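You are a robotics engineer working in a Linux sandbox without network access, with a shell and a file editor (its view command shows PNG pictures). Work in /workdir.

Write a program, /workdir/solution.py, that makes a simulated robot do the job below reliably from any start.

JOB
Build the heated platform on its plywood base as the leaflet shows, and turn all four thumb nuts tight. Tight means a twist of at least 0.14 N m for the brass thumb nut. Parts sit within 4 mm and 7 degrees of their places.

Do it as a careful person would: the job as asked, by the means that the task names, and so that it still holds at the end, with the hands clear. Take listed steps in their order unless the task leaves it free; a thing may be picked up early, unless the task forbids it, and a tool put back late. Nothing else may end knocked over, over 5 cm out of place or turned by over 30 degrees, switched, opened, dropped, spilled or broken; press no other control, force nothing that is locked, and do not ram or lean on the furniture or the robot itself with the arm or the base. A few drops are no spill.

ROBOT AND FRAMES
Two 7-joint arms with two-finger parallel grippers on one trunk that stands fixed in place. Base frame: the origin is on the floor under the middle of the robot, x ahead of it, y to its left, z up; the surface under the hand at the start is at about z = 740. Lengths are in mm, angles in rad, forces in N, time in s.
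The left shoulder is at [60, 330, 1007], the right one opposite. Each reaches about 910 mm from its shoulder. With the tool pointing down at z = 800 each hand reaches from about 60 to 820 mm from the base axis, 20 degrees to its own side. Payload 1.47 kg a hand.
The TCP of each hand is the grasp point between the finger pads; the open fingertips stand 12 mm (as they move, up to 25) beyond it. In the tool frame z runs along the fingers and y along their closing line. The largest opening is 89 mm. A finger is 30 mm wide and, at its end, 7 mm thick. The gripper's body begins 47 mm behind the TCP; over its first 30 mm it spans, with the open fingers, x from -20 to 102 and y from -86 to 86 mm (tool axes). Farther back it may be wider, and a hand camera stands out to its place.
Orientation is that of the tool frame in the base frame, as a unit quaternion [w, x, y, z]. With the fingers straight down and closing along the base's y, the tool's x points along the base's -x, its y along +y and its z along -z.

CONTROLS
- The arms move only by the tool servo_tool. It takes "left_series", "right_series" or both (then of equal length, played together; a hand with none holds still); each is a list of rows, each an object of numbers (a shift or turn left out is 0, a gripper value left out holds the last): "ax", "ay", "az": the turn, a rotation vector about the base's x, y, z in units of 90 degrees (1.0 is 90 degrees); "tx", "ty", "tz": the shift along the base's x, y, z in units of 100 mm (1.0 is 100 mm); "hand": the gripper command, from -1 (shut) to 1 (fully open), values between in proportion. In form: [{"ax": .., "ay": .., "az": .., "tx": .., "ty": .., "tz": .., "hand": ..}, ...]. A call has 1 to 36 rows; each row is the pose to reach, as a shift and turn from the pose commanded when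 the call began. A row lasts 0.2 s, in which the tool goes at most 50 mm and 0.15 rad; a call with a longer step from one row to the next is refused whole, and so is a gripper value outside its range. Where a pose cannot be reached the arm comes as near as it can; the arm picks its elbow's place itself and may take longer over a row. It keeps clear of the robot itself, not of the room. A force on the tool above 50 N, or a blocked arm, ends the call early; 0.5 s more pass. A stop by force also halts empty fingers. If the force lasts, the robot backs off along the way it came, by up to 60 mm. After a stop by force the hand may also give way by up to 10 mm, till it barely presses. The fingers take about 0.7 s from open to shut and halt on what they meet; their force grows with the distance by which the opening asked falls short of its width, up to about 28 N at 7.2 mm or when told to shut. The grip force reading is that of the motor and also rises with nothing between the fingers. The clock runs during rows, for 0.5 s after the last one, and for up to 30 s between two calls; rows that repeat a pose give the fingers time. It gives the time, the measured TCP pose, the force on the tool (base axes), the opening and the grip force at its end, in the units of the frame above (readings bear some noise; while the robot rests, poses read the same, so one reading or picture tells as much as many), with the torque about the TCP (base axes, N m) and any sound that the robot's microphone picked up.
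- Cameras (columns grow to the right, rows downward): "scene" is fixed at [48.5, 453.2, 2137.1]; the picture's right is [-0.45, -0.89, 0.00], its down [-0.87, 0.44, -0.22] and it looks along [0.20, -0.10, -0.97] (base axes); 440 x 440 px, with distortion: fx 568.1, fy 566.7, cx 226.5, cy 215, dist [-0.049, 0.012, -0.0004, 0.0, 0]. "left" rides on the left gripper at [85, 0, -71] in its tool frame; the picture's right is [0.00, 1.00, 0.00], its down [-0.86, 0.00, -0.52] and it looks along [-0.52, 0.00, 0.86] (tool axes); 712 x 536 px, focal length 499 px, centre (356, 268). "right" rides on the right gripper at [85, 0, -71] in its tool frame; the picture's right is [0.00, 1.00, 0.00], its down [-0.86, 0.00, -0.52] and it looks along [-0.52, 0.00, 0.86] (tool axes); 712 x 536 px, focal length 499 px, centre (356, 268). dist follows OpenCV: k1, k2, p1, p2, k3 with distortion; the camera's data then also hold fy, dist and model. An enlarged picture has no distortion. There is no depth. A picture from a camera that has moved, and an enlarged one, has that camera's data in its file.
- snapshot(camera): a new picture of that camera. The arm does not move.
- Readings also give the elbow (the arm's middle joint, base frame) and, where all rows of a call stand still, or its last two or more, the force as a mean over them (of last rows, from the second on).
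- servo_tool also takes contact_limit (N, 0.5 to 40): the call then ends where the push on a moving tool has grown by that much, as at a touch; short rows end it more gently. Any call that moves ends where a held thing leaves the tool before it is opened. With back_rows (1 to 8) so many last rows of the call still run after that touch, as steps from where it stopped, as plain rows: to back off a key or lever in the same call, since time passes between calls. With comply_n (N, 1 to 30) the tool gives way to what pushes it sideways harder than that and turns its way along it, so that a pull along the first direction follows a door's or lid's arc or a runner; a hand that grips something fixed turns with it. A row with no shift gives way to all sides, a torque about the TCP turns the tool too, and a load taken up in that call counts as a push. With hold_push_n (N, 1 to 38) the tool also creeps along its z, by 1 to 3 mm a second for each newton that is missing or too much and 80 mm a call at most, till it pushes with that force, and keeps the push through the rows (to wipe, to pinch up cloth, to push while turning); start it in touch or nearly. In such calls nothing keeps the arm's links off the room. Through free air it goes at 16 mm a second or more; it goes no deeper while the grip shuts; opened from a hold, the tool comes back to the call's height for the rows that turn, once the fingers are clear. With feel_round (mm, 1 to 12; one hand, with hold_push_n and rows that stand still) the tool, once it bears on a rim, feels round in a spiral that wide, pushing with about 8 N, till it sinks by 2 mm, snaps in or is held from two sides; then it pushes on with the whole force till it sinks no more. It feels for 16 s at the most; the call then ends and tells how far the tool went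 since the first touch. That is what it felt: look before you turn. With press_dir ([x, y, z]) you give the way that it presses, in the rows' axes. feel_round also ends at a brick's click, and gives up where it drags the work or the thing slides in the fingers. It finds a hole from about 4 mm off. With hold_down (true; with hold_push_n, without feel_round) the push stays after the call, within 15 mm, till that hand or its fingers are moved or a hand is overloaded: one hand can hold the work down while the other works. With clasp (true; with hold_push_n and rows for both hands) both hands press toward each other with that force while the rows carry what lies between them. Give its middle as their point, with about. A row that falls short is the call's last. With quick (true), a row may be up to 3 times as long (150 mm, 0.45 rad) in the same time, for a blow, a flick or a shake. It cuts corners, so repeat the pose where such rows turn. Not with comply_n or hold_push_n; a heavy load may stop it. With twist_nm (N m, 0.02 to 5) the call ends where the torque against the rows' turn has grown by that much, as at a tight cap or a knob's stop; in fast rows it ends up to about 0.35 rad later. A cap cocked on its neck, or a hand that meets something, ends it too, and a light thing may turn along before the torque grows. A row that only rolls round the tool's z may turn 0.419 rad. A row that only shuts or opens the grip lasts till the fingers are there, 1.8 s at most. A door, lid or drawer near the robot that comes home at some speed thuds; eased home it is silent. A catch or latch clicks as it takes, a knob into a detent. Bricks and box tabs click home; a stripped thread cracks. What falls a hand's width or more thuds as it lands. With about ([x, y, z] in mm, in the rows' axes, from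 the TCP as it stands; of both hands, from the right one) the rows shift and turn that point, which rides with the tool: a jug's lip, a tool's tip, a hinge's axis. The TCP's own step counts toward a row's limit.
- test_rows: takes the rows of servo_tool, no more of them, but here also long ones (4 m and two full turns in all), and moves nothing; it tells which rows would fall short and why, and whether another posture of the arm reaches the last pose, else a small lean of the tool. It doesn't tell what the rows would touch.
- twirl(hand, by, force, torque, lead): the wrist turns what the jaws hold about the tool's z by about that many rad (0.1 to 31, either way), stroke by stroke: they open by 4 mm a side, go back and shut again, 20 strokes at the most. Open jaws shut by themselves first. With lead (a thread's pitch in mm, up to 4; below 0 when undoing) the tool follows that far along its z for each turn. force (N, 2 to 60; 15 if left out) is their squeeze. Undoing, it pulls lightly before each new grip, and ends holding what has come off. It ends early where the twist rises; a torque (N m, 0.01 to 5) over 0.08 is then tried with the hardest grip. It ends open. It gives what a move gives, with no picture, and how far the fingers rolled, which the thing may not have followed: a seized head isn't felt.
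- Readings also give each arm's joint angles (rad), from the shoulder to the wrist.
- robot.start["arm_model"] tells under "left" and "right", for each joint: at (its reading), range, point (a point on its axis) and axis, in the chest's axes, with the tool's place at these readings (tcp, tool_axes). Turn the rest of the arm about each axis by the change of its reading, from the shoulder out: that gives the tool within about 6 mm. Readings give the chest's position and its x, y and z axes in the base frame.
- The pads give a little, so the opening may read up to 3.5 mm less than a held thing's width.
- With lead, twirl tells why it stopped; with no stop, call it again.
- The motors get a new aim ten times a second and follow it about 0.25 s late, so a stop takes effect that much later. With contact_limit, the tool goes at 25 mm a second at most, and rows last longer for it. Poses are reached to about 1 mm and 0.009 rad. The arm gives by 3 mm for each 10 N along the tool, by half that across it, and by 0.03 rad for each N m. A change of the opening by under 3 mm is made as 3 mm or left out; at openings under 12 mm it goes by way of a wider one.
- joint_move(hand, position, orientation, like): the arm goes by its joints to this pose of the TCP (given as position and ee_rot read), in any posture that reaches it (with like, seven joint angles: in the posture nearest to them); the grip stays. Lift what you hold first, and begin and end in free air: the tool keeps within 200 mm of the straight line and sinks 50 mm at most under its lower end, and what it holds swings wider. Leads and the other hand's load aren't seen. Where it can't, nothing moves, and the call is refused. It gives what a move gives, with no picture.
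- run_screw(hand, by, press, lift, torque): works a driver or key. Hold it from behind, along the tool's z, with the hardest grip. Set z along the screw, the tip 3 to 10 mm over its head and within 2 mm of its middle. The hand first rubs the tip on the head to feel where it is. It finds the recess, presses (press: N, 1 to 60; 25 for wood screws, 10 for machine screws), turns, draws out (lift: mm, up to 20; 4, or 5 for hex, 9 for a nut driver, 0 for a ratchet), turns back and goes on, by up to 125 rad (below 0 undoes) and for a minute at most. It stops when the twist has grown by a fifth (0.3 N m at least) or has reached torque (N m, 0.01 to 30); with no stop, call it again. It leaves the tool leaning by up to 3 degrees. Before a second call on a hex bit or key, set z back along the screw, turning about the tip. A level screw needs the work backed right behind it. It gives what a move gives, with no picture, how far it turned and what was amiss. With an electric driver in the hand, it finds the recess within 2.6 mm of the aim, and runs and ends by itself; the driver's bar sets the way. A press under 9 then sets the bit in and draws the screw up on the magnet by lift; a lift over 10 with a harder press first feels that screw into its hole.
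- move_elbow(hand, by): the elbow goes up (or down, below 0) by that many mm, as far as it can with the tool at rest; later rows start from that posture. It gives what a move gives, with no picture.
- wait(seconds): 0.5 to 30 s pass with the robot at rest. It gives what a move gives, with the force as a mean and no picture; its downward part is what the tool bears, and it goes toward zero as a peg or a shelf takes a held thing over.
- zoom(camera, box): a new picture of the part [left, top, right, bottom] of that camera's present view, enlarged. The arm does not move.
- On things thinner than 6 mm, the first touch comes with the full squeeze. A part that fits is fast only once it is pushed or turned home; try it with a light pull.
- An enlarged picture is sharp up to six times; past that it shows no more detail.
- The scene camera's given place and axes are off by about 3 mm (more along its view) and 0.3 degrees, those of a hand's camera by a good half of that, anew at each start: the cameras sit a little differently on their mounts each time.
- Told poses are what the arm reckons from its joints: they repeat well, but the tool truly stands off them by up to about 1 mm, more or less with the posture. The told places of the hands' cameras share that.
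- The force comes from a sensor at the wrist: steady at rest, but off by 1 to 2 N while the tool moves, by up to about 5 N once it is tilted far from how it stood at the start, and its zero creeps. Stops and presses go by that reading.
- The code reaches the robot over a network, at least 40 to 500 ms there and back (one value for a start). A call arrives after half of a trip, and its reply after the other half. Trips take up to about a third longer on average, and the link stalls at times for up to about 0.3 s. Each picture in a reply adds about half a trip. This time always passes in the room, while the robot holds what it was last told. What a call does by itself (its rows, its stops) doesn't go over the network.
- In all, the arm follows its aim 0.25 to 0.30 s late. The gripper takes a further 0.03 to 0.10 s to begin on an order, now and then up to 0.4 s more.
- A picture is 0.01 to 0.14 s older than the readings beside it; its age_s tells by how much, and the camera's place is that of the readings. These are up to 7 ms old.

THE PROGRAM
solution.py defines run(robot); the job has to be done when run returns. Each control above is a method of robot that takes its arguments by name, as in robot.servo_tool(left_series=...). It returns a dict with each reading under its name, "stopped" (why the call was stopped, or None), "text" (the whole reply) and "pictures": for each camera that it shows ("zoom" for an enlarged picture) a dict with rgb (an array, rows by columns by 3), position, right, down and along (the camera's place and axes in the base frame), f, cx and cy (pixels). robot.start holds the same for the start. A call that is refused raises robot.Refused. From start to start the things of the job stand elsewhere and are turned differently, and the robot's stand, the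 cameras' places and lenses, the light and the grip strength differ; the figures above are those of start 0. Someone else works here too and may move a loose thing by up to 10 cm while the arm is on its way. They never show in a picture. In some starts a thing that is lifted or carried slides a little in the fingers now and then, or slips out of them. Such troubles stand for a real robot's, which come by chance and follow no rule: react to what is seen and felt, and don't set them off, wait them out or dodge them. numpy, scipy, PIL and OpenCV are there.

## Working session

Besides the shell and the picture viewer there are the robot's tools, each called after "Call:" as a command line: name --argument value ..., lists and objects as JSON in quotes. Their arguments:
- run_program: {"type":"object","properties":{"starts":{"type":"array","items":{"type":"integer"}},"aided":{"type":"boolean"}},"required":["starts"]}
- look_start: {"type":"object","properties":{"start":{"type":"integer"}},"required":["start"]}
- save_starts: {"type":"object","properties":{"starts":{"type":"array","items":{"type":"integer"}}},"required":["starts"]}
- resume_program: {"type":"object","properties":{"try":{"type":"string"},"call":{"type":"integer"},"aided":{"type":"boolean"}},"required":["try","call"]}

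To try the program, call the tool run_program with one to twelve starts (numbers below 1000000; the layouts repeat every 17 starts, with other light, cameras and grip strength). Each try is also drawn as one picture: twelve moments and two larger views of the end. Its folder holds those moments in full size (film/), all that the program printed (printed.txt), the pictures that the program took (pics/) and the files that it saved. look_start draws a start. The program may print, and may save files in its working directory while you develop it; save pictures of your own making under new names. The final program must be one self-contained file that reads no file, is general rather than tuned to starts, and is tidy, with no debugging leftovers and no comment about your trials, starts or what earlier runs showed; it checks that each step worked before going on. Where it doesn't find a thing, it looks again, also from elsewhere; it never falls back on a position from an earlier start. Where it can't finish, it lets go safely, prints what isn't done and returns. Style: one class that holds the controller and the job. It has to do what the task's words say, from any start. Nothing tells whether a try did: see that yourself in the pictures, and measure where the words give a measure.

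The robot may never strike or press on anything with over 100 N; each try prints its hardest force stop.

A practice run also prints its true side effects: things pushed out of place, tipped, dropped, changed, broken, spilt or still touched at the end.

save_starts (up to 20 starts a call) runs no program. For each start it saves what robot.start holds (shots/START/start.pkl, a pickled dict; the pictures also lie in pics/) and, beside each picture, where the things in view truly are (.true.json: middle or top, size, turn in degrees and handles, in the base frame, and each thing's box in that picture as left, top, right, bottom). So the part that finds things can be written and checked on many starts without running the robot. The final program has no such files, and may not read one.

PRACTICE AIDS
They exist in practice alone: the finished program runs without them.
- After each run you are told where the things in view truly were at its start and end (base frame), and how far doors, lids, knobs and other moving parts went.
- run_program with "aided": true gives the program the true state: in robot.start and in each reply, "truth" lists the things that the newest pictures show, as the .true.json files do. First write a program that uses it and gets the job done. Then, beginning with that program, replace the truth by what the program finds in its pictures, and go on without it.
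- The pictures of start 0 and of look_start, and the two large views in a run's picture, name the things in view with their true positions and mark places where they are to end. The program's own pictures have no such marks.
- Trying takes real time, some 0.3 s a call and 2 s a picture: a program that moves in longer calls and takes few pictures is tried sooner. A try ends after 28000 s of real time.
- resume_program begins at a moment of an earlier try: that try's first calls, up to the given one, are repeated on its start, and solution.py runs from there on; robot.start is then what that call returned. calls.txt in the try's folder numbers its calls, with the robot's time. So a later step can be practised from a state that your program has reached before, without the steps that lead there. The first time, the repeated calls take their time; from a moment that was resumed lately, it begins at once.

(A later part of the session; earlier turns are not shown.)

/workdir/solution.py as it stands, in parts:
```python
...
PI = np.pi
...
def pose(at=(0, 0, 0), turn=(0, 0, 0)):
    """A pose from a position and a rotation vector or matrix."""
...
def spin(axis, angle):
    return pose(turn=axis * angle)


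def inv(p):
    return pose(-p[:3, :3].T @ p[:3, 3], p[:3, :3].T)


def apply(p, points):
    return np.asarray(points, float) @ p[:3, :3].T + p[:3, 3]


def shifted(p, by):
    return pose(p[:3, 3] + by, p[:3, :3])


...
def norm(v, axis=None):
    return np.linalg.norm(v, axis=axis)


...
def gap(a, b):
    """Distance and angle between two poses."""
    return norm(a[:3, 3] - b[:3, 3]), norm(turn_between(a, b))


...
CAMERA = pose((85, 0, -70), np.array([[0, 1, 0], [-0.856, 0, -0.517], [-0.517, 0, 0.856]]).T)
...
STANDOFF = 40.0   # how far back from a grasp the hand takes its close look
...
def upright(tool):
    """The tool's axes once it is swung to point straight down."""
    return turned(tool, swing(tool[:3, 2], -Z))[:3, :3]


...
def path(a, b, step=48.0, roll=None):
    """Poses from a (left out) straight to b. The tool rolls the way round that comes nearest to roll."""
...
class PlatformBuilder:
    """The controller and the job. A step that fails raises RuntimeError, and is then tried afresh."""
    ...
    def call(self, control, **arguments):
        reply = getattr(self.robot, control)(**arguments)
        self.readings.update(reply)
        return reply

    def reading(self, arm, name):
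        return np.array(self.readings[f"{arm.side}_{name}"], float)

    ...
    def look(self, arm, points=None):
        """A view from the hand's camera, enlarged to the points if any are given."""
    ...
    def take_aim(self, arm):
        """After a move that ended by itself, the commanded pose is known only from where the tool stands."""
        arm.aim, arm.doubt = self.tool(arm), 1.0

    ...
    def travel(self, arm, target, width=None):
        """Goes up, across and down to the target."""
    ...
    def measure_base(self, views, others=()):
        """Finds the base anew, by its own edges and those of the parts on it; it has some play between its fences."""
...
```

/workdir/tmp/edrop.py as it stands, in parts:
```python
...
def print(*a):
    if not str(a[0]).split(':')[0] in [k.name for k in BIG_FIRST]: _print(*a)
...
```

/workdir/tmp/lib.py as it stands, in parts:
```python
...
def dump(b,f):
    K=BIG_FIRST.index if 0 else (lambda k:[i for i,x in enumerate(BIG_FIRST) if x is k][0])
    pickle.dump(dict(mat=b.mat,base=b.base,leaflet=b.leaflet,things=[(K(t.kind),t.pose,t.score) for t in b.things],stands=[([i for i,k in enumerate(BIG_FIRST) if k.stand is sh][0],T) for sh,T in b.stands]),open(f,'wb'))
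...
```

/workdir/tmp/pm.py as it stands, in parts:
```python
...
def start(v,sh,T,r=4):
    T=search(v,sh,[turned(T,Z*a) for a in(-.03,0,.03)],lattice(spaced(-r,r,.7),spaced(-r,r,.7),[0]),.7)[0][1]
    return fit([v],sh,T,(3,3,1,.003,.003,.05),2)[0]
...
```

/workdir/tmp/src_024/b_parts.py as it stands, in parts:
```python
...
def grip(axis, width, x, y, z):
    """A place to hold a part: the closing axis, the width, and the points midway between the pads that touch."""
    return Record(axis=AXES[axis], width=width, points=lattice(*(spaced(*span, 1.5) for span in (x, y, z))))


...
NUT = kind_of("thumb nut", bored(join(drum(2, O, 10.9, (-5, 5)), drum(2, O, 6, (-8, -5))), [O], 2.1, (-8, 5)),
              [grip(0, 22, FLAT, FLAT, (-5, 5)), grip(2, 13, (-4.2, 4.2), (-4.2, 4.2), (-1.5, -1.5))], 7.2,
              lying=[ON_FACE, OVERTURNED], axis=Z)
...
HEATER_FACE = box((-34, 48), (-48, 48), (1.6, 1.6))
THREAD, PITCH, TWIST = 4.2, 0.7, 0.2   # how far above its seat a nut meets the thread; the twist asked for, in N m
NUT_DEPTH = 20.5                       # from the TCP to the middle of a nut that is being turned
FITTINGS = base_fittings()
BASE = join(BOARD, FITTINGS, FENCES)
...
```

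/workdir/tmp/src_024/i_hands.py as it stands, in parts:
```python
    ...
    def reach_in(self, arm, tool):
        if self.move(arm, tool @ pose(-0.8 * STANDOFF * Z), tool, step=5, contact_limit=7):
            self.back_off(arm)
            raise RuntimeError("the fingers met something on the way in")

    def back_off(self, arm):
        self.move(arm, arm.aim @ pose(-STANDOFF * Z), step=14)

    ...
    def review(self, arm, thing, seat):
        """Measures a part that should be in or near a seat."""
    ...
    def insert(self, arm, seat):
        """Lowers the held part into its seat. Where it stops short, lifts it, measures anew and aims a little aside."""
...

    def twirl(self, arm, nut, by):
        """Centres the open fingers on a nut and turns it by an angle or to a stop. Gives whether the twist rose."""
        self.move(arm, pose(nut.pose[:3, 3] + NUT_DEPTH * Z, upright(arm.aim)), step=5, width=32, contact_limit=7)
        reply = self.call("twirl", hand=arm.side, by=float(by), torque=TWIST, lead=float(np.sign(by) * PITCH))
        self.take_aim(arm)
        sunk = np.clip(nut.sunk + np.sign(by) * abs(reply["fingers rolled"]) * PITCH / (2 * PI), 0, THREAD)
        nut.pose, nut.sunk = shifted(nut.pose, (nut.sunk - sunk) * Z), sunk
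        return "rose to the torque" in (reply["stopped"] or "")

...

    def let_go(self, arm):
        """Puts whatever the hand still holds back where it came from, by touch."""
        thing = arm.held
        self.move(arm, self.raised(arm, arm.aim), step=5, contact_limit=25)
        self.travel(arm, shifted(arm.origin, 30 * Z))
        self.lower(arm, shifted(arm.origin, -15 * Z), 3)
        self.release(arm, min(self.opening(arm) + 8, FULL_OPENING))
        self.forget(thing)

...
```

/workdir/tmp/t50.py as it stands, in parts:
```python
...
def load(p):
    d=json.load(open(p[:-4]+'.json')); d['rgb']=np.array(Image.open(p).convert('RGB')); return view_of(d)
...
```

```bash
cd /workdir; python3 - <<'EOF'
import re
p='src/i_hands.py'; s=open(p).read()
a=s.index('    def twirl(self'); b=s.index('    def let_go(self')
new='''    def straddle(self, arm, nut, roll=0.0):
        """Centres the open fingers on a nut that is on its stud, rolling the hand by an angle."""
        tool = pose(nut.pose[:3, 3] + NUT_DEPTH * Z, upright(arm.aim)) @ spin(Z, roll)
        self.move(arm, tool, step=5, width=32, contact_limit=7)

    def twirl(self, arm, nut, by):
        """Turns a nut by an angle or to a stop. Gives whether the twist rose."""
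        self.straddle(arm, nut)
        reply = self.call("twirl", hand=arm.side, by=float(by), torque=TWIST, lead=float(np.sign(by) * PITCH))
        self.take_aim(arm)
        sunk = np.clip(nut.sunk + np.sign(by) * abs(reply["fingers rolled"]) * PITCH / (2 * PI), 0, THREAD)
        nut.pose, nut.sunk = shifted(nut.pose, (nut.sunk - sunk) * Z), sunk
        return "rose to the torque" in (reply["stopped"] or "")

    def wring(self, arm, nut):
        """Rolls the hardest grip round a nut that is down, so that it turns as far as the pads can take it.

        Gives the most twist that the nut bore while the hand stood still.
        """
        rolled = self.reading(arm, "joint angles")[6] * (arm.chain.axes[6] @ arm.chain.tool[:3, 2])
        self.straddle(arm, nut, min(0.8 - rolled, 0))
        idle, twists = self.reading(arm, "wrist_torque")[2], []
        self.grip(arm, 0)
        for _ in range(12):
            self.move(arm, arm.aim @ spin(Z, 0.14))
            twists.append(self.reading(arm, "wrist_torque")[2] - idle)
        return max(twists)

    def tighten(self, nut):
        """Turns a nut that stands on its stud down till it is tight.

        A twist that rises before the nut is down is tried again, and a nut that jams high up is undone.
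        """
        arm = min(self.arms, key=lambda a: gap(a.aim, nut.pose)[0])
        self.travel(arm, pose(nut.pose[:3, 3] + (NUT_DEPTH + STANDOFF) * Z, upright(arm.aim)), 32)
        self.measure_base([self.look(arm)])
        self.review(arm, nut, inv(self.base) @ nut.pose)
        if norm((nut.pose - self.base @ nut.seat)[:2, 3]) > 5:
            nut.seat = None
            raise RuntimeError("it has come off its stud")
        self.reach_in(arm, pose(nut.pose[:3, 3] + NUT_DEPTH * Z, upright(arm.aim)))
        for _ in range(4):
            if self.twirl(arm, nut, 13.5) and (nut.sunk > THREAD - 0.4 or self.twirl(arm, nut, 13.5)):
                break
        jammed = nut.sunk < THREAD - 2
        if jammed:
            self.twirl(arm, nut, -nut.sunk / PITCH * 2 * PI - 2)
        twist = 0 if jammed else self.wring(arm, nut)
        self.grip(arm, 32)
        self.back_off(arm)
        if twist < TIGHT:
            raise RuntimeError("it jammed on the thread" if jammed else "it did not get tight")
        print(f"{NUT.name}: tight, it bears {twist:.2f} N m")

'''
open(p,'w').write(s[:a]+new+s[b:])
p='src/b_parts.py'; s=open(p).read()
a=s.index('THREAD, PITCH, TWIST'); b=s.index('FITTINGS = base_fittings')
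s=s[:a]+'''THREAD, PITCH = 4.2, 0.7    # how far above its seat a nut meets the thread, and how far it sinks in one turn
TWIST, TIGHT = 0.2, 0.15    # in N m: the twist that ends the running down, and the least that a nut must then bear
NUT_DEPTH = 20.5            # from the TCP to the middle of a nut that is being turned
'''+s[b:]
open(p,'w').write(s)
EOF
python3 - <<'EOF' > /workdir/tmp/chain.txt
import pickle,sys
sys.path.insert(0,'/workdir')
s=pickle.load(open('/workdir/shots/0/start.pkl','rb')); import numpy as np
m=s['arm_model']['left']; print(float(np.array(m['axis'])[6]@np.array(m['tool_axes'])[2]))
EOF
cat tmp/chain.txt
cat src/[a-y]_*.py > solution.py && cat >> solution.py <<'EOF'


def run(robot):
    import pickle
    b = PlatformBuilder.__new__(PlatformBuilder)
    b.robot, b.readings = robot, dict(robot.start)
    b.call("wait", seconds=0.5)
    arm = Record(side="left", held=None, chain=Record(axes=np.tile(SIGN * Z, (7, 1)), tool=np.eye(4)))
    b.take_aim(arm)
    out = []
    c = apply(inv(CAMERA), (0, 0, NUT_DEPTH - 5)); u, v = 356 + 499 * c[0] / c[2], 268 + 499 * c[1] / c[2]
    BOX = [int(u - 80), int(v - 60), int(u + 80), int(v + 60)]
    R = upright(arm.aim)
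    move = b.move
    def logged(arm, *a, **k):
        r = move(arm, *a, **k); print(f"{b.reading(arm, 'wrist_torque')[2]:.2f}", r or "", end=""); return r
    for x, y in ((468.3, 256.7), (376.6, 348.3), (468.4, 348.6), (376.4, 256.7)):
        above = pose((x, y, 800.6 + NUT_DEPTH + 50), upright(arm.aim))
        b.move(arm, above, width=32)
        b.move(arm, shifted(above, -50 * Z), step=5, contact_limit=7)
        def rec(tag):
            torque = b.reading(arm, "wrist_torque")
            r = b.call("zoom", camera="left", box=BOX)
            p = next(iter(r["pictures"].values()))
            out.append(dict(nut=(x, y), tag=tag, tool=b.tool(arm), torque=torque, pic={k: np.array(v) for k, v in p.items()}))
        rec("open")
        for k in range(2):
            b.move = logged; t = b.readings["time_s"]
            r = b.wring(arm, Record(pose=pose((x, y, 800.6))))
            b.move = move
            print("->", round(r, 2), "q7", b.reading(arm, "joint angles")[6], round(b.readings["time_s"] - t), "s")
            b.grip(arm, 32)
            rec("wrung")
        b.back_off(arm)
    pickle.dump(out, open("probe.pkl", "wb"))
EOF
echo "SIGN = round($(cat tmp/chain.txt))" >> solution.py; python3 -m py_compile solution.py
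```

```text
-1.00000026
```

Call:
resume_program --try "025_start216" --call 380 --aided true

```text
start 216: the program ran to its end; ended at 1385 s after 145 calls; force stops 0; side effects: none; picture: runs/031_start216/film.png
truly, at the start (base frame, mm): platform wall middle [531.0, 552.0, 767.0], turned -90.0 degrees; clamp bar middle [270.0, 440.0, 755.0], turned 50.0 degrees; idler roller middle [408.0, 455.0, 769.0], turned -90.0 degrees; platform wall middle [531.0, 28.0, 767.0], turned -90.0 degrees; clamp bar middle [285.0, 214.0, 755.0], turned -90.0 degrees; geared roller middle [413.0, 125.0, 769.0], turned -90.0 degrees; nylon spacer middle [327.0, 635.0, 761.0], turned -14.0 degrees; bearing block middle [473.0, 525.0, 761.0], turned -90.0 degrees; nylon spacer middle [364.0, 671.0, 761.0], turned 49.0 degrees; bearing block middle [441.0, 493.0, 761.0], turned -147.0 degrees; nylon spacer middle [289.0, 635.0, 761.0], turned -90.0 degrees; bearing block middle [363.0, 515.0, 761.0], turned -1.0 degrees; nylon spacer middle [332.0, 582.0, 761.0], turned -128.0 degrees; bearing block middle [321.0, 542.0, 761.0], turned 35.0 degrees; platform heater middle [439.0, 600.0, 768.0], turned -90.0 degrees; roller motor middle [360.0, -108.0, 764.0], turned 25.0 degrees
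truly, at the end (base frame, mm): platform wall middle [485.0, 302.0, 767.0], turned -90.0 degrees; clamp bar middle [377.0, 303.0, 788.0], turned 90.0 degrees; idler roller middle [423.0, 374.0, 779.0], turned -90.0 degrees; platform wall middle [361.0, 303.0, 767.0], turned -91.0 degrees; clamp bar middle [469.0, 302.0, 788.0], turned -91.0 degrees; geared roller middle [428.0, 230.0, 779.0], turned -91.0 degrees; nylon spacer middle [468.0, 256.0, 771.0], turned -108.0 degrees; bearing block middle [485.0, 230.0, 776.0], turned -91.0 degrees; nylon spacer middle [377.0, 257.0, 771.0], turned -4.0 degrees; bearing block middle [485.0, 374.0, 776.0], turned -90.0 degrees; nylon spacer middle [378.0, 348.0, 771.0], turned 176.0 degrees; bearing block middle [361.0, 374.0, 776.0], turned -90.0 degrees; nylon spacer middle [469.0, 348.0, 771.0], turned 154.0 degrees; bearing block middle [359.0, 231.0, 776.0], turned -90.0 degrees; platform heater middle [423.0, 302.0, 790.0], turned -90.0 degrees; roller motor middle [467.0, 201.0, 775.0], turned -90.0 degrees
0.01 0.12 0.06 0.09 0.24 0.25 0.15 0.09 0.03 0.28 0.17 0.14 0.07 -> 0.27 q7 -0.492 13 s
0.01 0.18 0.24 0.15 0.08 0.01 0.25 0.24 0.13 0.07 0.07 0.24 0.18 -> 0.24 q7 -2.155 12 s
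0.00 0.23 0.19 0.11 0.07 0.07 0.24 0.18 0.10 0.05 0.20 0.18 0.13 -> 0.24 q7 -2.456 15 s
0.00 0.19 0.21 0.13 0.08 0.00 0.23 0.17 0.11 0.04 0.10 0.23 0.15 -> 0.23 q7 -2.478 14 s
0.01 0.23 0.17 0.13 0.02 0.18 0.17 0.12 0.08 0.00 0.23 0.18 0.16 -> 0.22 q7 -2.468 15 s
0.01 0.24 0.18 0.11 0.03 0.07 0.22 0.13 0.09 0.04 0.15 0.20 0.15 -> 0.23 q7 -2.485 15 s
0.00 0.22 0.17 0.13 0.06 0.20 0.22 0.17 0.09 -0.02 0.25 0.20 0.14 -> 0.25 q7 -2.478 14 s
0.01 0.23 0.19 0.15 0.07 0.06 0.27 0.16 0.12 0.03 0.19 0.24 0.12 -> 0.26 q7 -2.463 15 s
```

```bash
cd /workdir; ./mk; cd tmp; python3 t57.py /workdir/runs/031_start216/probe.pkl 0.8
```

```text
teeth 28

NUT (468.3, 256.7) (hand roll, nut turn, twist)
open 0.00,0.00,0.01
wrung 1.68,0.13,0.01 | wrung -2.93,0.17,0.01 | 
NUT (376.6, 348.3) (hand roll, nut turn, twist)
open 0.00,0.00,0.00
wrung 0.07,0.11,0.01 | wrung 0.09,0.13,0.00 | 
NUT (468.4, 348.6) (hand roll, nut turn, twist)
open 0.00,0.00,0.01
wrung -0.02,0.12,0.01 | wrung -0.01,0.16,0.00 | 
NUT (376.4, 256.7) (hand roll, nut turn, twist)
open 0.00,0.00,0.00
wrung 0.24,0.13,0.00 | wrung 0.24,0.17,0.00 | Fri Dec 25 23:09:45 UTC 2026
```

```bash
cd /workdir; awk 'length>120' solution.py; tail -5 solution.py; diff <(cat tmp/solution_024.py) solution.py | grep -c '^[<>]'; python3 -m pyflakes solution.py 2>&1 | head; cp solution.py tmp/solution_032.py; rm -rf tmp/src_032; cp -r src tmp/src_032
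```

```text
        print("Not fitted: " + ", ".join(kind.name for kind, _ in steps) if steps else "The platform is built.")


def run(robot):
    PlatformBuilder(robot).build()
39
python3.13: No module named pyflakes
```

Call:
run_program --starts '[221,224,225,230,236,222,226,228,235,237,233,227]'

```text
start 221: the program ran to its end; ended at 1362 s after 454 calls; force stops 0; side effects: none; picture: runs/032_start221/film.png
truly, at the start (base frame, mm): platform wall middle [531.0, 552.0, 767.0], turned -90.0 degrees; clamp bar middle [304.0, 407.0, 755.0], turned -72.0 degrees; idler roller middle [408.0, 455.0, 769.0], turned -90.0 degrees; platform wall middle [531.0, 28.0, 767.0], turned -90.0 degrees; clamp bar middle [285.0, 214.0, 755.0], turned -90.0 degrees; geared roller middle [414.0, 125.0, 769.0], turned -90.0 degrees; bearing block middle [505.0, 521.0, 761.0], turned 44.0 degrees; bearing block middle [411.0, 678.0, 761.0], turned 46.0 degrees; nylon spacer middle [381.0, 513.0, 761.0], turned 33.0 degrees; bearing block middle [327.0, 491.0, 761.0], turned -133.0 degrees; platform heater middle [439.0, 600.0, 768.0], turned -90.0 degrees; roller motor middle [291.0, -90.0, 765.0], turned -147.0 degrees; brass thumb nut middle [300.0, 105.0, 756.0], turned -8.0 degrees; brass thumb nut middle [448.0, 63.0, 756.0], turned -161.0 degrees; brass thumb nut middle [365.0, 36.0, 756.0], turned -123.0 degrees; brass thumb nut middle [495.0, 26.0, 756.0], turned -86.0 degrees
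truly, at the end (base frame, mm): platform wall middle [485.0, 302.0, 767.0], turned -90.0 degrees; clamp bar middle [469.0, 302.0, 788.0], turned -91.0 degrees; idler roller middle [424.0, 375.0, 779.0], turned -90.0 degrees; platform wall middle [361.0, 303.0, 767.0], turned -91.0 degrees; clamp bar middle [377.0, 304.0, 788.0], turned -91.0 degrees; geared roller middle [428.0, 231.0, 779.0], turned -90.0 degrees; nylon spacer middle [378.0, 349.0, 771.0], turned -60.0 degrees; bearing block middle [486.0, 375.0, 776.0], turned 90.0 degrees; nylon spacer middle [469.0, 256.0, 771.0], turned -77.0 degrees; bearing block middle [362.0, 375.0, 776.0], turned -90.0 degrees; bearing block middle [360.0, 231.0, 776.0], turned -90.0 degrees; nylon spacer middle [469.0, 349.0, 771.0], turned -1.0 degrees; bearing block middle [485.0, 230.0, 776.0], turned -90.0 degrees; platform heater middle [423.0, 302.0, 790.0], turned -91.0 degrees; roller motor middle [467.0, 202.0, 775.0], turned -90.0 degrees; brass thumb nut middle [468.0, 257.0, 800.0], turned -42.0 degrees
thumb nut: tight, it bears 0.24 N m
thumb nut: tight, it bears 0.25 N m
thumb nut: tight, it bears 0.24 N m
thumb nut: tight, it bears 0.31 N m
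The platform is built.

start 224: the program ran to its end; ended at 1304 s after 451 calls; force stops 0; side effects: none; picture: runs/032_start224/film.png
truly, at the start (base frame, mm): platform wall middle [631.0, 652.0, 767.0], turned -90.0 degrees; clamp bar middle [399.0, 500.0, 755.0], turned -107.0 degrees; idler roller middle [508.0, 555.0, 769.0], turned -90.0 degrees; platform wall middle [631.0, 128.0, 767.0], turned -90.0 degrees; clamp bar middle [385.0, 314.0, 755.0], turned -90.0 degrees; geared roller middle [513.0, 225.0, 769.0], turned -90.0 degrees; nylon spacer middle [493.0, 587.0, 761.0], turned 123.0 degrees; bearing block middle [553.0, 607.0, 761.0], turned -2.0 degrees; nylon spacer middle [505.0, 777.0, 761.0], turned -157.0 degrees; bearing block middle [451.0, 760.0, 761.0], turned -44.0 degrees; nylon spacer middle [433.0, 617.0, 761.0], turned 165.0 degrees; bearing block middle [423.0, 675.0, 761.0], turned -120.0 degrees; nylon spacer middle [446.0, 721.0, 761.0], turned 39.0 degrees; bearing block middle [393.0, 625.0, 761.0], turned 0.0 degrees; platform heater middle [539.0, 700.0, 768.0], turned -90.0 degrees; roller motor middle [563.0, 96.0, 765.0], turned 77.0 degrees
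truly, at the end (base frame, mm): platform wall middle [585.0, 403.0, 767.0], turned -91.0 degrees; clamp bar middle [569.0, 403.0, 788.0], turned -90.0 degrees; idler roller middle [524.0, 476.0, 779.0], turned -90.0 degrees; platform wall middle [461.0, 404.0, 767.0], turned -90.0 degrees; clamp bar middle [477.0, 405.0, 788.0], turned -91.0 degrees; geared roller middle [528.0, 331.0, 779.0], turned -90.0 degrees; nylon spacer middle [569.0, 449.0, 771.0], turned 92.0 degrees; bearing block middle [586.0, 476.0, 776.0], turned -90.0 degrees; bearing block middle [460.0, 332.0, 776.0], turned -90.0 degrees; nylon spacer middle [568.0, 357.0, 771.0], turned 111.0 degrees; bearing block middle [462.0, 476.0, 776.0], turned -90.0 degrees; nylon spacer middle [477.0, 449.0, 771.0], turned -9.0 degrees; bearing block middle [584.0, 331.0, 776.0], turned -90.0 degrees; platform heater middle [523.0, 403.0, 790.0], turned -90.0 degrees; brass thumb nut middle [476.0, 358.0, 800.0], turned 161.0 degrees; brass thumb nut middle [568.0, 357.0, 800.0], turned 124.0 degrees
bearing block: it is not where it was
clamp bar: it slipped out of the fingers
thumb nut: tight, it bears 0.22 N m
thumb nut: tight, it bears 0.23 N m
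thumb nut: tight, it bears 0.28 N m
thumb nut: tight, it bears 0.24 N m
The platform is built.

start 225: the program ran to its end; ended at 1292 s after 441 calls; force stops 0; side effects: none; picture: runs/032_start225/film.png
truly, at the start (base frame, mm): platform wall middle [581.0, 552.0, 767.0], turned -90.0 degrees; clamp bar middle [323.0, 426.0, 755.0], turned -60.0 degrees; idler roller middle [458.0, 455.0, 769.0], turned -90.0 degrees; platform wall middle [581.0, 28.0, 767.0], turned -90.0 degrees; clamp bar middle [323.0, 133.0, 755.0], turned 102.0 degrees; geared roller middle [463.0, 125.0, 769.0], turned -90.0 degrees; nylon spacer middle [356.0, 671.0, 761.0], turned 146.0 degrees; bearing block middle [556.0, 478.0, 761.0], turned -72.0 degrees; nylon spacer middle [417.0, 590.0, 761.0], turned -96.0 degrees; bearing block middle [486.0, 517.0, 761.0], turned 108.0 degrees; nylon spacer middle [378.0, 519.0, 761.0], turned 29.0 degrees; bearing block middle [436.0, 484.0, 761.0], turned 178.0 degrees; nylon spacer middle [412.0, 513.0, 761.0], turned 104.0 degrees; bearing block middle [343.0, 525.0, 761.0], turned 0.0 degrees; platform heater middle [489.0, 600.0, 768.0], turned -90.0 degrees; roller motor middle [518.0, -41.0, 765.0], turned -116.0 degrees
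truly, at the end (base frame, mm): platform wall middle [534.0, 304.0, 767.0], turned -90.0 degrees; clamp bar middle [519.0, 304.0, 788.0], turned -90.0 degrees; idler roller middle [474.0, 376.0, 779.0], turned -91.0 degrees; platform wall middle [410.0, 304.0, 767.0], turned -90.0 degrees; clamp bar middle [427.0, 304.0, 788.0], turned 90.0 degrees; geared roller middle [477.0, 232.0, 779.0], turned -90.0 degrees; bearing block middle [535.0, 375.0, 776.0], turned -90.0 degrees; nylon spacer middle [427.0, 351.0, 771.0], turned -154.0 degrees; bearing block middle [411.0, 377.0, 776.0], turned 89.0 degrees; nylon spacer middle [519.0, 258.0, 771.0], turned -64.0 degrees; bearing block middle [534.0, 232.0, 776.0], turned 90.0 degrees; nylon spacer middle [519.0, 350.0, 771.0], turned 48.0 degrees; bearing block middle [410.0, 232.0, 776.0], turned -90.0 degrees; platform heater middle [473.0, 303.0, 790.0], turned -90.0 degrees; roller motor middle [517.0, 203.0, 775.0], turned -90.0 degrees; brass thumb nut middle [518.0, 258.0, 800.0], turned -177.0 degrees
thumb nut: tight, it bears 0.35 N m
thumb nut: tight, it bears 0.26 N m
thumb nut: tight, it bears 0.28 N m
thumb nut: tight, it bears 0.28 N m
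The platform is built.

start 230: the program ran to its end; ended at 1370 s after 445 calls; force stops 0; side effects: none; picture: runs/032_start230/film.png
truly, at the start (base frame, mm): platform wall middle [631.0, 602.0, 767.0], turned -90.0 degrees; clamp bar middle [372.0, 472.0, 755.0], turned -60.0 degrees; idler roller middle [508.0, 505.0, 769.0], turned -90.0 degrees; platform wall middle [631.0, 78.0, 767.0], turned -90.0 degrees; clamp bar middle [385.0, 337.0, 755.0], turned 127.0 degrees; geared roller middle [513.0, 175.0, 769.0], turned -90.0 degrees; nylon spacer middle [404.0, 727.0, 761.0], turned 5.0 degrees; bearing block middle [673.0, 557.0, 751.0], turned 38.0 degrees; nylon spacer middle [485.0, 557.0, 761.0], turned -92.0 degrees; bearing block middle [418.0, 600.0, 761.0], turned -124.0 degrees; nylon spacer middle [526.0, 727.0, 761.0], turned 150.0 degrees; bearing block middle [457.0, 598.0, 761.0], turned 71.0 degrees; nylon spacer middle [392.0, 649.0, 761.0], turned 8.0 degrees; bearing block middle [400.0, 559.0, 761.0], turned -118.0 degrees; platform heater middle [539.0, 650.0, 768.0], turned -90.0 degrees; roller motor middle [597.0, 30.0, 765.0], turned -2.0 degrees
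truly, at the end (base frame, mm): platform wall middle [585.0, 352.0, 767.0], turned -91.0 degrees; clamp bar middle [478.0, 353.0, 788.0], turned -91.0 degrees; idler roller middle [525.0, 424.0, 779.0], turned -91.0 degrees; platform wall middle [461.0, 354.0, 767.0], turned -91.0 degrees; clamp bar middle [569.0, 352.0, 788.0], turned 89.0 degrees; geared roller middle [528.0, 280.0, 779.0], turned -91.0 degrees; bearing block middle [587.0, 424.0, 776.0], turned 89.0 degrees; nylon spacer middle [569.0, 398.0, 771.0], turned -95.0 degrees; bearing block middle [461.0, 282.0, 776.0], turned -91.0 degrees; nylon spacer middle [478.0, 400.0, 771.0], turned 89.0 degrees; bearing block middle [462.0, 426.0, 776.0], turned 89.0 degrees; nylon spacer middle [569.0, 306.0, 771.0], turned 0.0 degrees; bearing block middle [584.0, 280.0, 776.0], turned -91.0 degrees; platform heater middle [524.0, 352.0, 790.0], turned -91.0 degrees; roller motor middle [567.0, 251.0, 775.0], turned -91.0 degrees; brass thumb nut middle [476.0, 308.0, 800.0], turned -53.0 degrees
thumb nut: tight, it bears 0.32 N m
thumb nut: tight, it bears 0.30 N m
thumb nut: tight, it bears 0.28 N m
thumb nut: tight, it bears 0.29 N m
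The platform is built.

start 236: the program ran to its end; ended at 1347 s after 446 calls; force stops 0; side effects: none; picture: runs/032_start236/film.png
truly, at the start (base frame, mm): platform wall middle [581.0, 502.0, 767.0], turned -90.0 degrees; clamp bar middle [367.0, 385.0, 755.0], turned -101.0 degrees; idler roller middle [458.0, 405.0, 769.0], turned -90.0 degrees; platform wall middle [581.0, -22.0, 767.0], turned -90.0 degrees; clamp bar middle [351.0, 95.0, 755.0], turned 88.0 degrees; geared roller middle [463.0, 75.0, 769.0], turned -90.0 degrees; nylon spacer middle [416.0, 592.0, 761.0], turned 24.0 degrees; bearing block middle [615.0, 415.0, 751.0], turned -81.0 degrees; nylon spacer middle [361.0, 544.0, 761.0], turned 114.0 degrees; bearing block middle [463.0, 475.0, 761.0], turned -82.0 degrees; nylon spacer middle [423.0, 467.0, 761.0], turned -146.0 degrees; bearing block middle [380.0, 480.0, 761.0], turned -116.0 degrees; nylon spacer middle [339.0, 622.0, 761.0], turned -115.0 degrees; bearing block middle [343.0, 475.0, 761.0], turned 0.0 degrees; platform heater middle [489.0, 550.0, 768.0], turned -90.0 degrees; roller motor middle [471.0, -50.0, 765.0], turned -158.0 degrees
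truly, at the end (base frame, mm): platform wall middle [534.0, 252.0, 767.0], turned -91.0 degrees; clamp bar middle [519.0, 252.0, 788.0], turned -90.0 degrees; idler roller middle [474.0, 325.0, 779.0], turned -90.0 degrees; platform wall middle [410.0, 254.0, 767.0], turned -91.0 degrees; clamp bar middle [427.0, 253.0, 788.0], turned 89.0 degrees; geared roller middle [477.0, 181.0, 779.0], turned -90.0 degrees; nylon spacer middle [427.0, 299.0, 771.0], turned -60.0 degrees; bearing block middle [535.0, 325.0, 776.0], turned -90.0 degrees; nylon spacer middle [518.0, 207.0, 771.0], turned 16.0 degrees; bearing block middle [534.0, 181.0, 776.0], turned -90.0 degrees; nylon spacer middle [518.0, 299.0, 771.0], turned 173.0 degrees; bearing block middle [411.0, 326.0, 776.0], turned -91.0 degrees; bearing block middle [410.0, 181.0, 776.0], turned -90.0 degrees; platform heater middle [472.0, 253.0, 790.0], turned -90.0 degrees; roller motor middle [517.0, 151.0, 775.0], turned -90.0 degrees; brass thumb nut middle [519.0, 299.0, 800.0], turned -34.0 degrees
thumb nut: tight, it bears 0.28 N m
thumb nut: tight, it bears 0.26 N m
thumb nut: tight, it bears 0.26 N m
thumb nut: tight, it bears 0.27 N m
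The platform is built.

start 222: the program ran to its end; ended at 1297 s after 469 calls; force stops 0; side effects: none; picture: runs/032_start222/film.png
truly, at the start (base frame, mm): platform wall middle [631.0, 502.0, 767.0], turned -90.0 degrees; clamp bar middle [466.0, 376.0, 755.0], turned 177.0 degrees; idler roller middle [508.0, 405.0, 769.0], turned -90.0 degrees; platform wall middle [631.0, -22.0, 767.0], turned -90.0 degrees; clamp bar middle [385.0, 164.0, 755.0], turned -90.0 degrees; geared roller middle [514.0, 75.0, 769.0], turned -90.0 degrees; nylon spacer middle [450.0, 568.0, 761.0], turned -146.0 degrees; bearing block middle [558.0, 447.0, 761.0], turned -62.0 degrees; nylon spacer middle [404.0, 517.0, 761.0], turned -57.0 degrees; bearing block middle [449.0, 478.0, 761.0], turned 32.0 degrees; nylon spacer middle [389.0, 585.0, 761.0], turned -90.0 degrees; bearing block middle [491.0, 641.0, 746.0], turned 180.0 degrees; nylon spacer middle [486.0, 436.0, 761.0], turned 173.0 degrees; bearing block middle [434.0, 656.0, 750.0], turned -81.0 degrees; platform heater middle [539.0, 550.0, 768.0], turned -90.0 degrees; roller motor middle [579.0, 2.0, 765.0], turned -17.0 degrees
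truly, at the end (base frame, mm): platform wall middle [584.0, 252.0, 767.0], turned -90.0 degrees; clamp bar middle [568.0, 252.0, 788.0], turned 90.0 degrees; idler roller middle [522.0, 324.0, 779.0], turned -90.0 degrees; platform wall middle [460.0, 252.0, 767.0], turned -90.0 degrees; clamp bar middle [476.0, 252.0, 788.0], turned -90.0 degrees; geared roller middle [528.0, 180.0, 779.0], turned -90.0 degrees; nylon spacer middle [477.0, 298.0, 771.0], turned 160.0 degrees; bearing block middle [584.0, 324.0, 776.0], turned -90.0 degrees; nylon spacer middle [568.0, 206.0, 771.0], turned -137.0 degrees; bearing block middle [584.0, 180.0, 776.0], turned 90.0 degrees; bearing block middle [460.0, 324.0, 776.0], turned 90.0 degrees; nylon spacer middle [568.0, 299.0, 771.0], turned 145.0 degrees; bearing block middle [460.0, 180.0, 776.0], turned 90.0 degrees; platform heater middle [522.0, 252.0, 790.0], turned -90.0 degrees; roller motor middle [567.0, 151.0, 775.0], turned -90.0 degrees; brass thumb nut middle [476.0, 206.0, 800.0], turned 146.0 degrees
bearing block: the fingers did not close on it
thumb nut: tight, it bears 0.35 N m
thumb nut: tight, it bears 0.24 N m
thumb nut: tight, it bears 0.29 N m
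thumb nut: tight, it bears 0.30 N m
The platform is built.

start 226: the program ran to its end; ended at 1598 s after 566 calls; force stops 0; side effects: none; picture: runs/032_start226/film.png
truly, at the start (base frame, mm): platform wall middle [681.0, 552.0, 767.0], turned -90.0 degrees; clamp bar middle [463.0, 306.0, 755.0], turned -105.0 degrees; idler roller middle [558.0, 455.0, 769.0], turned -90.0 degrees; platform wall middle [681.0, 28.0, 767.0], turned -90.0 degrees; clamp bar middle [420.0, 179.0, 755.0], turned 31.0 degrees; geared roller middle [563.0, 125.0, 769.0], turned -90.0 degrees; nylon spacer middle [478.0, 576.0, 761.0], turned 85.0 degrees; bearing block middle [612.0, 495.0, 761.0], turned 151.0 degrees; nylon spacer middle [487.0, 664.0, 761.0], turned 92.0 degrees; bearing block middle [551.0, 676.0, 761.0], turned 87.0 degrees; nylon spacer middle [454.0, 622.0, 761.0], turned 2.0 degrees; bearing block middle [446.0, 570.0, 761.0], turned 98.0 degrees; nylon spacer middle [474.0, 488.0, 761.0], turned 31.0 degrees; bearing block middle [533.0, 501.0, 761.0], turned 112.0 degrees; platform heater middle [589.0, 600.0, 768.0], turned -90.0 degrees; roller motor middle [625.0, 4.0, 765.0], turned 135.0 degrees
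truly, at the end (base frame, mm): platform wall middle [511.0, 304.0, 767.0], turned -90.0 degrees; clamp bar middle [618.0, 303.0, 788.0], turned -91.0 degrees; idler roller middle [573.0, 375.0, 779.0], turned -91.0 degrees; platform wall middle [634.0, 303.0, 767.0], turned -91.0 degrees; clamp bar middle [527.0, 303.0, 788.0], turned 90.0 degrees; geared roller middle [577.0, 231.0, 779.0], turned -90.0 degrees; nylon spacer middle [618.0, 257.0, 771.0], turned 30.0 degrees; bearing block middle [635.0, 375.0, 776.0], turned 89.0 degrees; bearing block middle [511.0, 232.0, 776.0], turned 90.0 degrees; nylon spacer middle [527.0, 349.0, 771.0], turned -57.0 degrees; bearing block middle [512.0, 376.0, 776.0], turned 90.0 degrees; nylon spacer middle [619.0, 349.0, 771.0], turned -12.0 degrees; bearing block middle [633.0, 231.0, 776.0], turned 89.0 degrees; platform heater middle [573.0, 303.0, 790.0], turned -91.0 degrees; roller motor middle [617.0, 202.0, 775.0], turned -91.0 degrees; brass thumb nut middle [619.0, 349.0, 800.0], turned 50.0 degrees
wall: it slipped out of the fingers
clamp bar: it slipped out of the fingers
thumb nut: tight, it bears 0.25 N m
thumb nut: tight, it bears 0.24 N m
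thumb nut: it slipped out of the fingers
thumb nut: tight, it bears 0.24 N m
thumb nut: it slipped out of the fingers
thumb nut: tight, it bears 0.23 N m
The platform is built.

start 228: the program ran to its end; ended at 1543 s after 551 calls; force stops 0; side effects: none; picture: runs/032_start228/film.png
truly, at the start (base frame, mm): platform wall middle [631.0, 652.0, 767.0], turned -90.0 degrees; clamp bar middle [385.0, 452.0, 755.0], turned -90.0 degrees; idler roller middle [508.0, 555.0, 769.0], turned -90.0 degrees; platform wall middle [631.0, 128.0, 767.0], turned -90.0 degrees; clamp bar middle [422.0, 335.0, 755.0], turned 85.0 degrees; geared roller middle [513.0, 225.0, 769.0], turned -90.0 degrees; nylon spacer middle [461.0, 775.0, 761.0], turned 170.0 degrees; bearing block middle [679.0, 610.0, 750.0], turned 18.0 degrees; nylon spacer middle [389.0, 587.0, 761.0], turned 23.0 degrees; bearing block middle [494.0, 586.0, 761.0], turned -30.0 degrees; nylon spacer middle [425.0, 772.0, 761.0], turned -24.0 degrees; bearing block middle [539.0, 585.0, 761.0], turned -94.0 degrees; nylon spacer middle [426.0, 668.0, 761.0], turned 141.0 degrees; bearing block middle [535.0, 620.0, 761.0], turned -138.0 degrees; platform heater middle [539.0, 700.0, 768.0], turned -90.0 degrees; roller motor middle [575.0, 80.0, 765.0], turned 93.0 degrees
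truly, at the end (base frame, mm): platform wall middle [585.0, 402.0, 767.0], turned -91.0 degrees; clamp bar middle [477.0, 403.0, 788.0], turned -91.0 degrees; idler roller middle [524.0, 474.0, 779.0], turned -90.0 degrees; platform wall middle [461.0, 403.0, 767.0], turned 90.0 degrees; clamp bar middle [569.0, 402.0, 788.0], turned 89.0 degrees; geared roller middle [528.0, 330.0, 779.0], turned -91.0 degrees; bearing block middle [460.0, 331.0, 776.0], turned -91.0 degrees; nylon spacer middle [569.0, 448.0, 771.0], turned -26.0 degrees; bearing block middle [584.0, 330.0, 776.0], turned 89.0 degrees; nylon spacer middle [478.0, 449.0, 771.0], turned -92.0 degrees; bearing block middle [586.0, 474.0, 776.0], turned -90.0 degrees; nylon spacer middle [568.0, 357.0, 771.0], turned 75.0 degrees; bearing block middle [461.0, 475.0, 776.0], turned -90.0 degrees; platform heater middle [523.0, 402.0, 790.0], turned -90.0 degrees; roller motor middle [567.0, 301.0, 775.0], turned -90.0 degrees; brass thumb nut middle [569.0, 448.0, 800.0], turned 55.0 degrees
spacer: it slipped out of the fingers
wall: it slipped out of the fingers
wall: the fingers met something on the way in
bearing block: it is not where it was
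bearing block: it slipped out of the fingers
thumb nut: tight, it bears 0.32 N m
thumb nut: tight, it bears 0.31 N m
thumb nut: tight, it bears 0.31 N m
thumb nut: tight, it bears 0.29 N m
The platform is built.

start 235: the program ran to its end; ended at 1302 s after 452 calls; force stops 0; side effects: none; picture: runs/032_start235/film.png
truly, at the start (base frame, mm): platform wall middle [681.0, 602.0, 767.0], turned -90.0 degrees; clamp bar middle [432.0, 437.0, 755.0], turned 66.0 degrees; idler roller middle [558.0, 505.0, 769.0], turned -90.0 degrees; platform wall middle [681.0, 78.0, 767.0], turned -90.0 degrees; clamp bar middle [418.0, 205.0, 755.0], turned -170.0 degrees; geared roller middle [564.0, 175.0, 769.0], turned -90.0 degrees; nylon spacer middle [450.0, 744.0, 747.0], turned -18.0 degrees; bearing block middle [717.0, 532.0, 751.0], turned 98.0 degrees; nylon spacer middle [505.0, 612.0, 761.0], turned -66.0 degrees; bearing block middle [558.0, 553.0, 761.0], turned 174.0 degrees; nylon spacer middle [476.0, 540.0, 761.0], turned -166.0 degrees; bearing block middle [439.0, 630.0, 761.0], turned -16.0 degrees; nylon spacer middle [488.0, 680.0, 761.0], turned 62.0 degrees; bearing block middle [443.0, 575.0, 761.0], turned 0.0 degrees; platform heater middle [589.0, 650.0, 768.0], turned -90.0 degrees; roller motor middle [418.0, -43.0, 765.0], turned 145.0 degrees
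truly, at the end (base frame, mm): platform wall middle [634.0, 353.0, 767.0], turned -91.0 degrees; clamp bar middle [618.0, 352.0, 788.0], turned 89.0 degrees; idler roller middle [574.0, 425.0, 779.0], turned -91.0 degrees; platform wall middle [510.0, 353.0, 767.0], turned -90.0 degrees; clamp bar middle [526.0, 352.0, 788.0], turned -90.0 degrees; geared roller middle [578.0, 281.0, 779.0], turned -90.0 degrees; bearing block middle [636.0, 424.0, 776.0], turned 89.0 degrees; nylon spacer middle [618.0, 306.0, 771.0], turned -87.0 degrees; bearing block middle [634.0, 281.0, 776.0], turned 90.0 degrees; nylon spacer middle [619.0, 398.0, 771.0], turned -163.0 degrees; bearing block middle [510.0, 281.0, 776.0], turned -90.0 degrees; nylon spacer middle [528.0, 399.0, 771.0], turned 42.0 degrees; bearing block middle [511.0, 426.0, 776.0], turned -91.0 degrees; platform heater middle [573.0, 352.0, 790.0], turned -90.0 degrees; roller motor middle [617.0, 252.0, 775.0], turned -91.0 degrees; brass thumb nut middle [526.0, 307.0, 800.0], turned 160.0 degrees
bearing block: it is not where it was
thumb nut: tight, it bears 0.23 N m
thumb nut: tight, it bears 0.20 N m
thumb nut: tight, it bears 0.22 N m
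thumb nut: tight, it bears 0.21 N m
The platform is built.

start 237: the program ran to its end; ended at 1366 s after 470 calls; force stops 0; side effects: none; picture: runs/032_start237/film.png
truly, at the start (base frame, mm): platform wall middle [631.0, 602.0, 767.0], turned -90.0 degrees; clamp bar middle [377.0, 457.0, 755.0], turned -120.0 degrees; idler roller middle [508.0, 505.0, 769.0], turned -90.0 degrees; platform wall middle [631.0, 78.0, 767.0], turned -90.0 degrees; clamp bar middle [385.0, 264.0, 755.0], turned -90.0 degrees; geared roller middle [513.0, 175.0, 769.0], turned -90.0 degrees; nylon spacer middle [400.0, 729.0, 761.0], turned -108.0 degrees; bearing block middle [667.0, 557.0, 751.0], turned -136.0 degrees; nylon spacer middle [503.0, 575.0, 761.0], turned 120.0 degrees; bearing block middle [402.0, 543.0, 761.0], turned -113.0 degrees; nylon spacer middle [466.0, 662.0, 761.0], turned -98.0 degrees; bearing block middle [453.0, 575.0, 761.0], turned -96.0 degrees; nylon spacer middle [421.0, 668.0, 761.0], turned -34.0 degrees; bearing block middle [432.0, 627.0, 761.0], turned 124.0 degrees; platform heater middle [539.0, 650.0, 768.0], turned -90.0 degrees; roller motor middle [392.0, 16.0, 765.0], turned -116.0 degrees
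truly, at the end (base frame, mm): platform wall middle [585.0, 353.0, 767.0], turned -91.0 degrees; clamp bar middle [477.0, 354.0, 788.0], turned -90.0 degrees; idler roller middle [524.0, 426.0, 779.0], turned -90.0 degrees; platform wall middle [461.0, 354.0, 767.0], turned -90.0 degrees; clamp bar middle [568.0, 353.0, 788.0], turned -90.0 degrees; geared roller middle [528.0, 282.0, 779.0], turned -90.0 degrees; bearing block middle [586.0, 425.0, 776.0], turned -90.0 degrees; nylon spacer middle [569.0, 400.0, 771.0], turned 113.0 degrees; bearing block middle [584.0, 281.0, 776.0], turned -90.0 degrees; nylon spacer middle [569.0, 307.0, 771.0], turned -158.0 degrees; bearing block middle [462.0, 426.0, 776.0], turned -90.0 degrees; nylon spacer middle [478.0, 399.0, 771.0], turned -47.0 degrees; bearing block middle [461.0, 282.0, 776.0], turned 90.0 degrees; platform heater middle [523.0, 353.0, 790.0], turned -90.0 degrees; roller motor middle [567.0, 252.0, 775.0], turned -91.0 degrees; brass thumb nut middle [569.0, 307.0, 800.0], turned 163.0 degrees
spacer: it is not where it was
thumb nut: tight, it bears 0.29 N m
thumb nut: tight, it bears 0.22 N m
thumb nut: tight, it bears 0.23 N m
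thumb nut: tight, it bears 0.25 N m
The platform is built.

start 233: the program ran to its end; ended at 1343 s after 437 calls; force stops 0; side effects: none; picture: runs/032_start233/film.png
truly, at the start (base frame, mm): platform wall middle [531.0, 552.0, 767.0], turned -90.0 degrees; clamp bar middle [270.0, 440.0, 755.0], turned 50.0 degrees; idler roller middle [408.0, 455.0, 769.0], turned -90.0 degrees; platform wall middle [531.0, 28.0, 767.0], turned -90.0 degrees; clamp bar middle [285.0, 214.0, 755.0], turned -90.0 degrees; geared roller middle [413.0, 125.0, 769.0], turned -90.0 degrees; nylon spacer middle [327.0, 635.0, 761.0], turned -14.0 degrees; bearing block middle [473.0, 525.0, 761.0], turned -90.0 degrees; nylon spacer middle [364.0, 671.0, 761.0], turned 49.0 degrees; bearing block middle [441.0, 493.0, 761.0], turned -147.0 degrees; nylon spacer middle [289.0, 635.0, 761.0], turned -90.0 degrees; bearing block middle [363.0, 515.0, 761.0], turned -1.0 degrees; nylon spacer middle [332.0, 582.0, 761.0], turned -128.0 degrees; bearing block middle [321.0, 542.0, 761.0], turned 35.0 degrees; platform heater middle [439.0, 600.0, 768.0], turned -90.0 degrees; roller motor middle [360.0, -108.0, 764.0], turned 25.0 degrees
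truly, at the end (base frame, mm): platform wall middle [485.0, 303.0, 767.0], turned -91.0 degrees; clamp bar middle [377.0, 305.0, 788.0], turned 89.0 degrees; idler roller middle [424.0, 375.0, 779.0], turned -91.0 degrees; platform wall middle [361.0, 304.0, 767.0], turned -91.0 degrees; clamp bar middle [469.0, 303.0, 788.0], turned -91.0 degrees; geared roller middle [426.0, 231.0, 779.0], turned -91.0 degrees; nylon spacer middle [469.0, 257.0, 771.0], turned -43.0 degrees; bearing block middle [484.0, 231.0, 776.0], turned -91.0 degrees; bearing block middle [486.0, 375.0, 776.0], turned -91.0 degrees; nylon spacer middle [378.0, 350.0, 771.0], turned -113.0 degrees; bearing block middle [362.0, 376.0, 776.0], turned -91.0 degrees; nylon spacer middle [470.0, 349.0, 771.0], turned -133.0 degrees; bearing block middle [360.0, 232.0, 776.0], turned -91.0 degrees; platform heater middle [423.0, 304.0, 790.0], turned -91.0 degrees; roller motor middle [468.0, 202.0, 775.0], turned -91.0 degrees; brass thumb nut middle [378.0, 350.0, 800.0], turned 70.0 degrees
thumb nut: tight, it bears 0.23 N m
thumb nut: tight, it bears 0.26 N m
thumb nut: tight, it bears 0.27 N m
thumb nut: tight, it bears 0.25 N m
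The platform is built.

start 227: the program ran to its end; ended at 1367 s after 453 calls; force stops 0; side effects: none; picture: runs/032_start227/film.png
truly, at the start (base frame, mm): platform wall middle [631.0, 452.0, 767.0], turned -90.0 degrees; clamp bar middle [385.0, 252.0, 755.0], turned -90.0 degrees; idler roller middle [508.0, 355.0, 769.0], turned -90.0 degrees; platform wall middle [631.0, -72.0, 767.0], turned -90.0 degrees; clamp bar middle [387.0, 102.0, 755.0], turned -78.0 degrees; geared roller middle [514.0, 25.0, 769.0], turned -90.0 degrees; nylon spacer middle [402.0, 383.0, 761.0], turned -105.0 degrees; bearing block middle [567.0, 398.0, 761.0], turned 127.0 degrees; nylon spacer middle [402.0, 578.0, 761.0], turned 65.0 degrees; bearing block middle [513.0, 425.0, 761.0], turned -82.0 degrees; nylon spacer middle [444.0, 574.0, 761.0], turned 29.0 degrees; bearing block middle [493.0, 604.0, 746.0], turned 174.0 degrees; nylon spacer middle [389.0, 485.0, 761.0], turned -90.0 degrees; bearing block middle [427.0, 495.0, 761.0], turned 64.0 degrees; platform heater middle [539.0, 500.0, 768.0], turned -90.0 degrees; roller motor middle [574.0, -147.0, 765.0], turned -134.0 degrees
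truly, at the end (base frame, mm): platform wall middle [585.0, 203.0, 767.0], turned -90.0 degrees; clamp bar middle [569.0, 203.0, 788.0], turned -91.0 degrees; idler roller middle [523.0, 275.0, 779.0], turned -90.0 degrees; platform wall middle [461.0, 204.0, 767.0], turned -90.0 degrees; clamp bar middle [477.0, 205.0, 788.0], turned -90.0 degrees; geared roller middle [527.0, 131.0, 779.0], turned -90.0 degrees; nylon spacer middle [569.0, 249.0, 771.0], turned -102.0 degrees; bearing block middle [585.0, 275.0, 776.0], turned 90.0 degrees; nylon spacer middle [476.0, 158.0, 771.0], turned -45.0 degrees; bearing block middle [585.0, 131.0, 776.0], turned -90.0 degrees; nylon spacer middle [477.0, 249.0, 771.0], turned -54.0 degrees; bearing block middle [461.0, 132.0, 776.0], turned 90.0 degrees; nylon spacer middle [569.0, 157.0, 771.0], turned -89.0 degrees; bearing block middle [461.0, 276.0, 776.0], turned 90.0 degrees; platform heater middle [523.0, 204.0, 790.0], turned -90.0 degrees; roller motor middle [567.0, 103.0, 775.0], turned -91.0 degrees
spacer: it is not where it was
thumb nut: tight, it bears 0.21 N m
thumb nut: tight, it bears 0.28 N m
thumb nut: tight, it bears 0.24 N m
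thumb nut: tight, it bears 0.20 N m
The platform is built.
```

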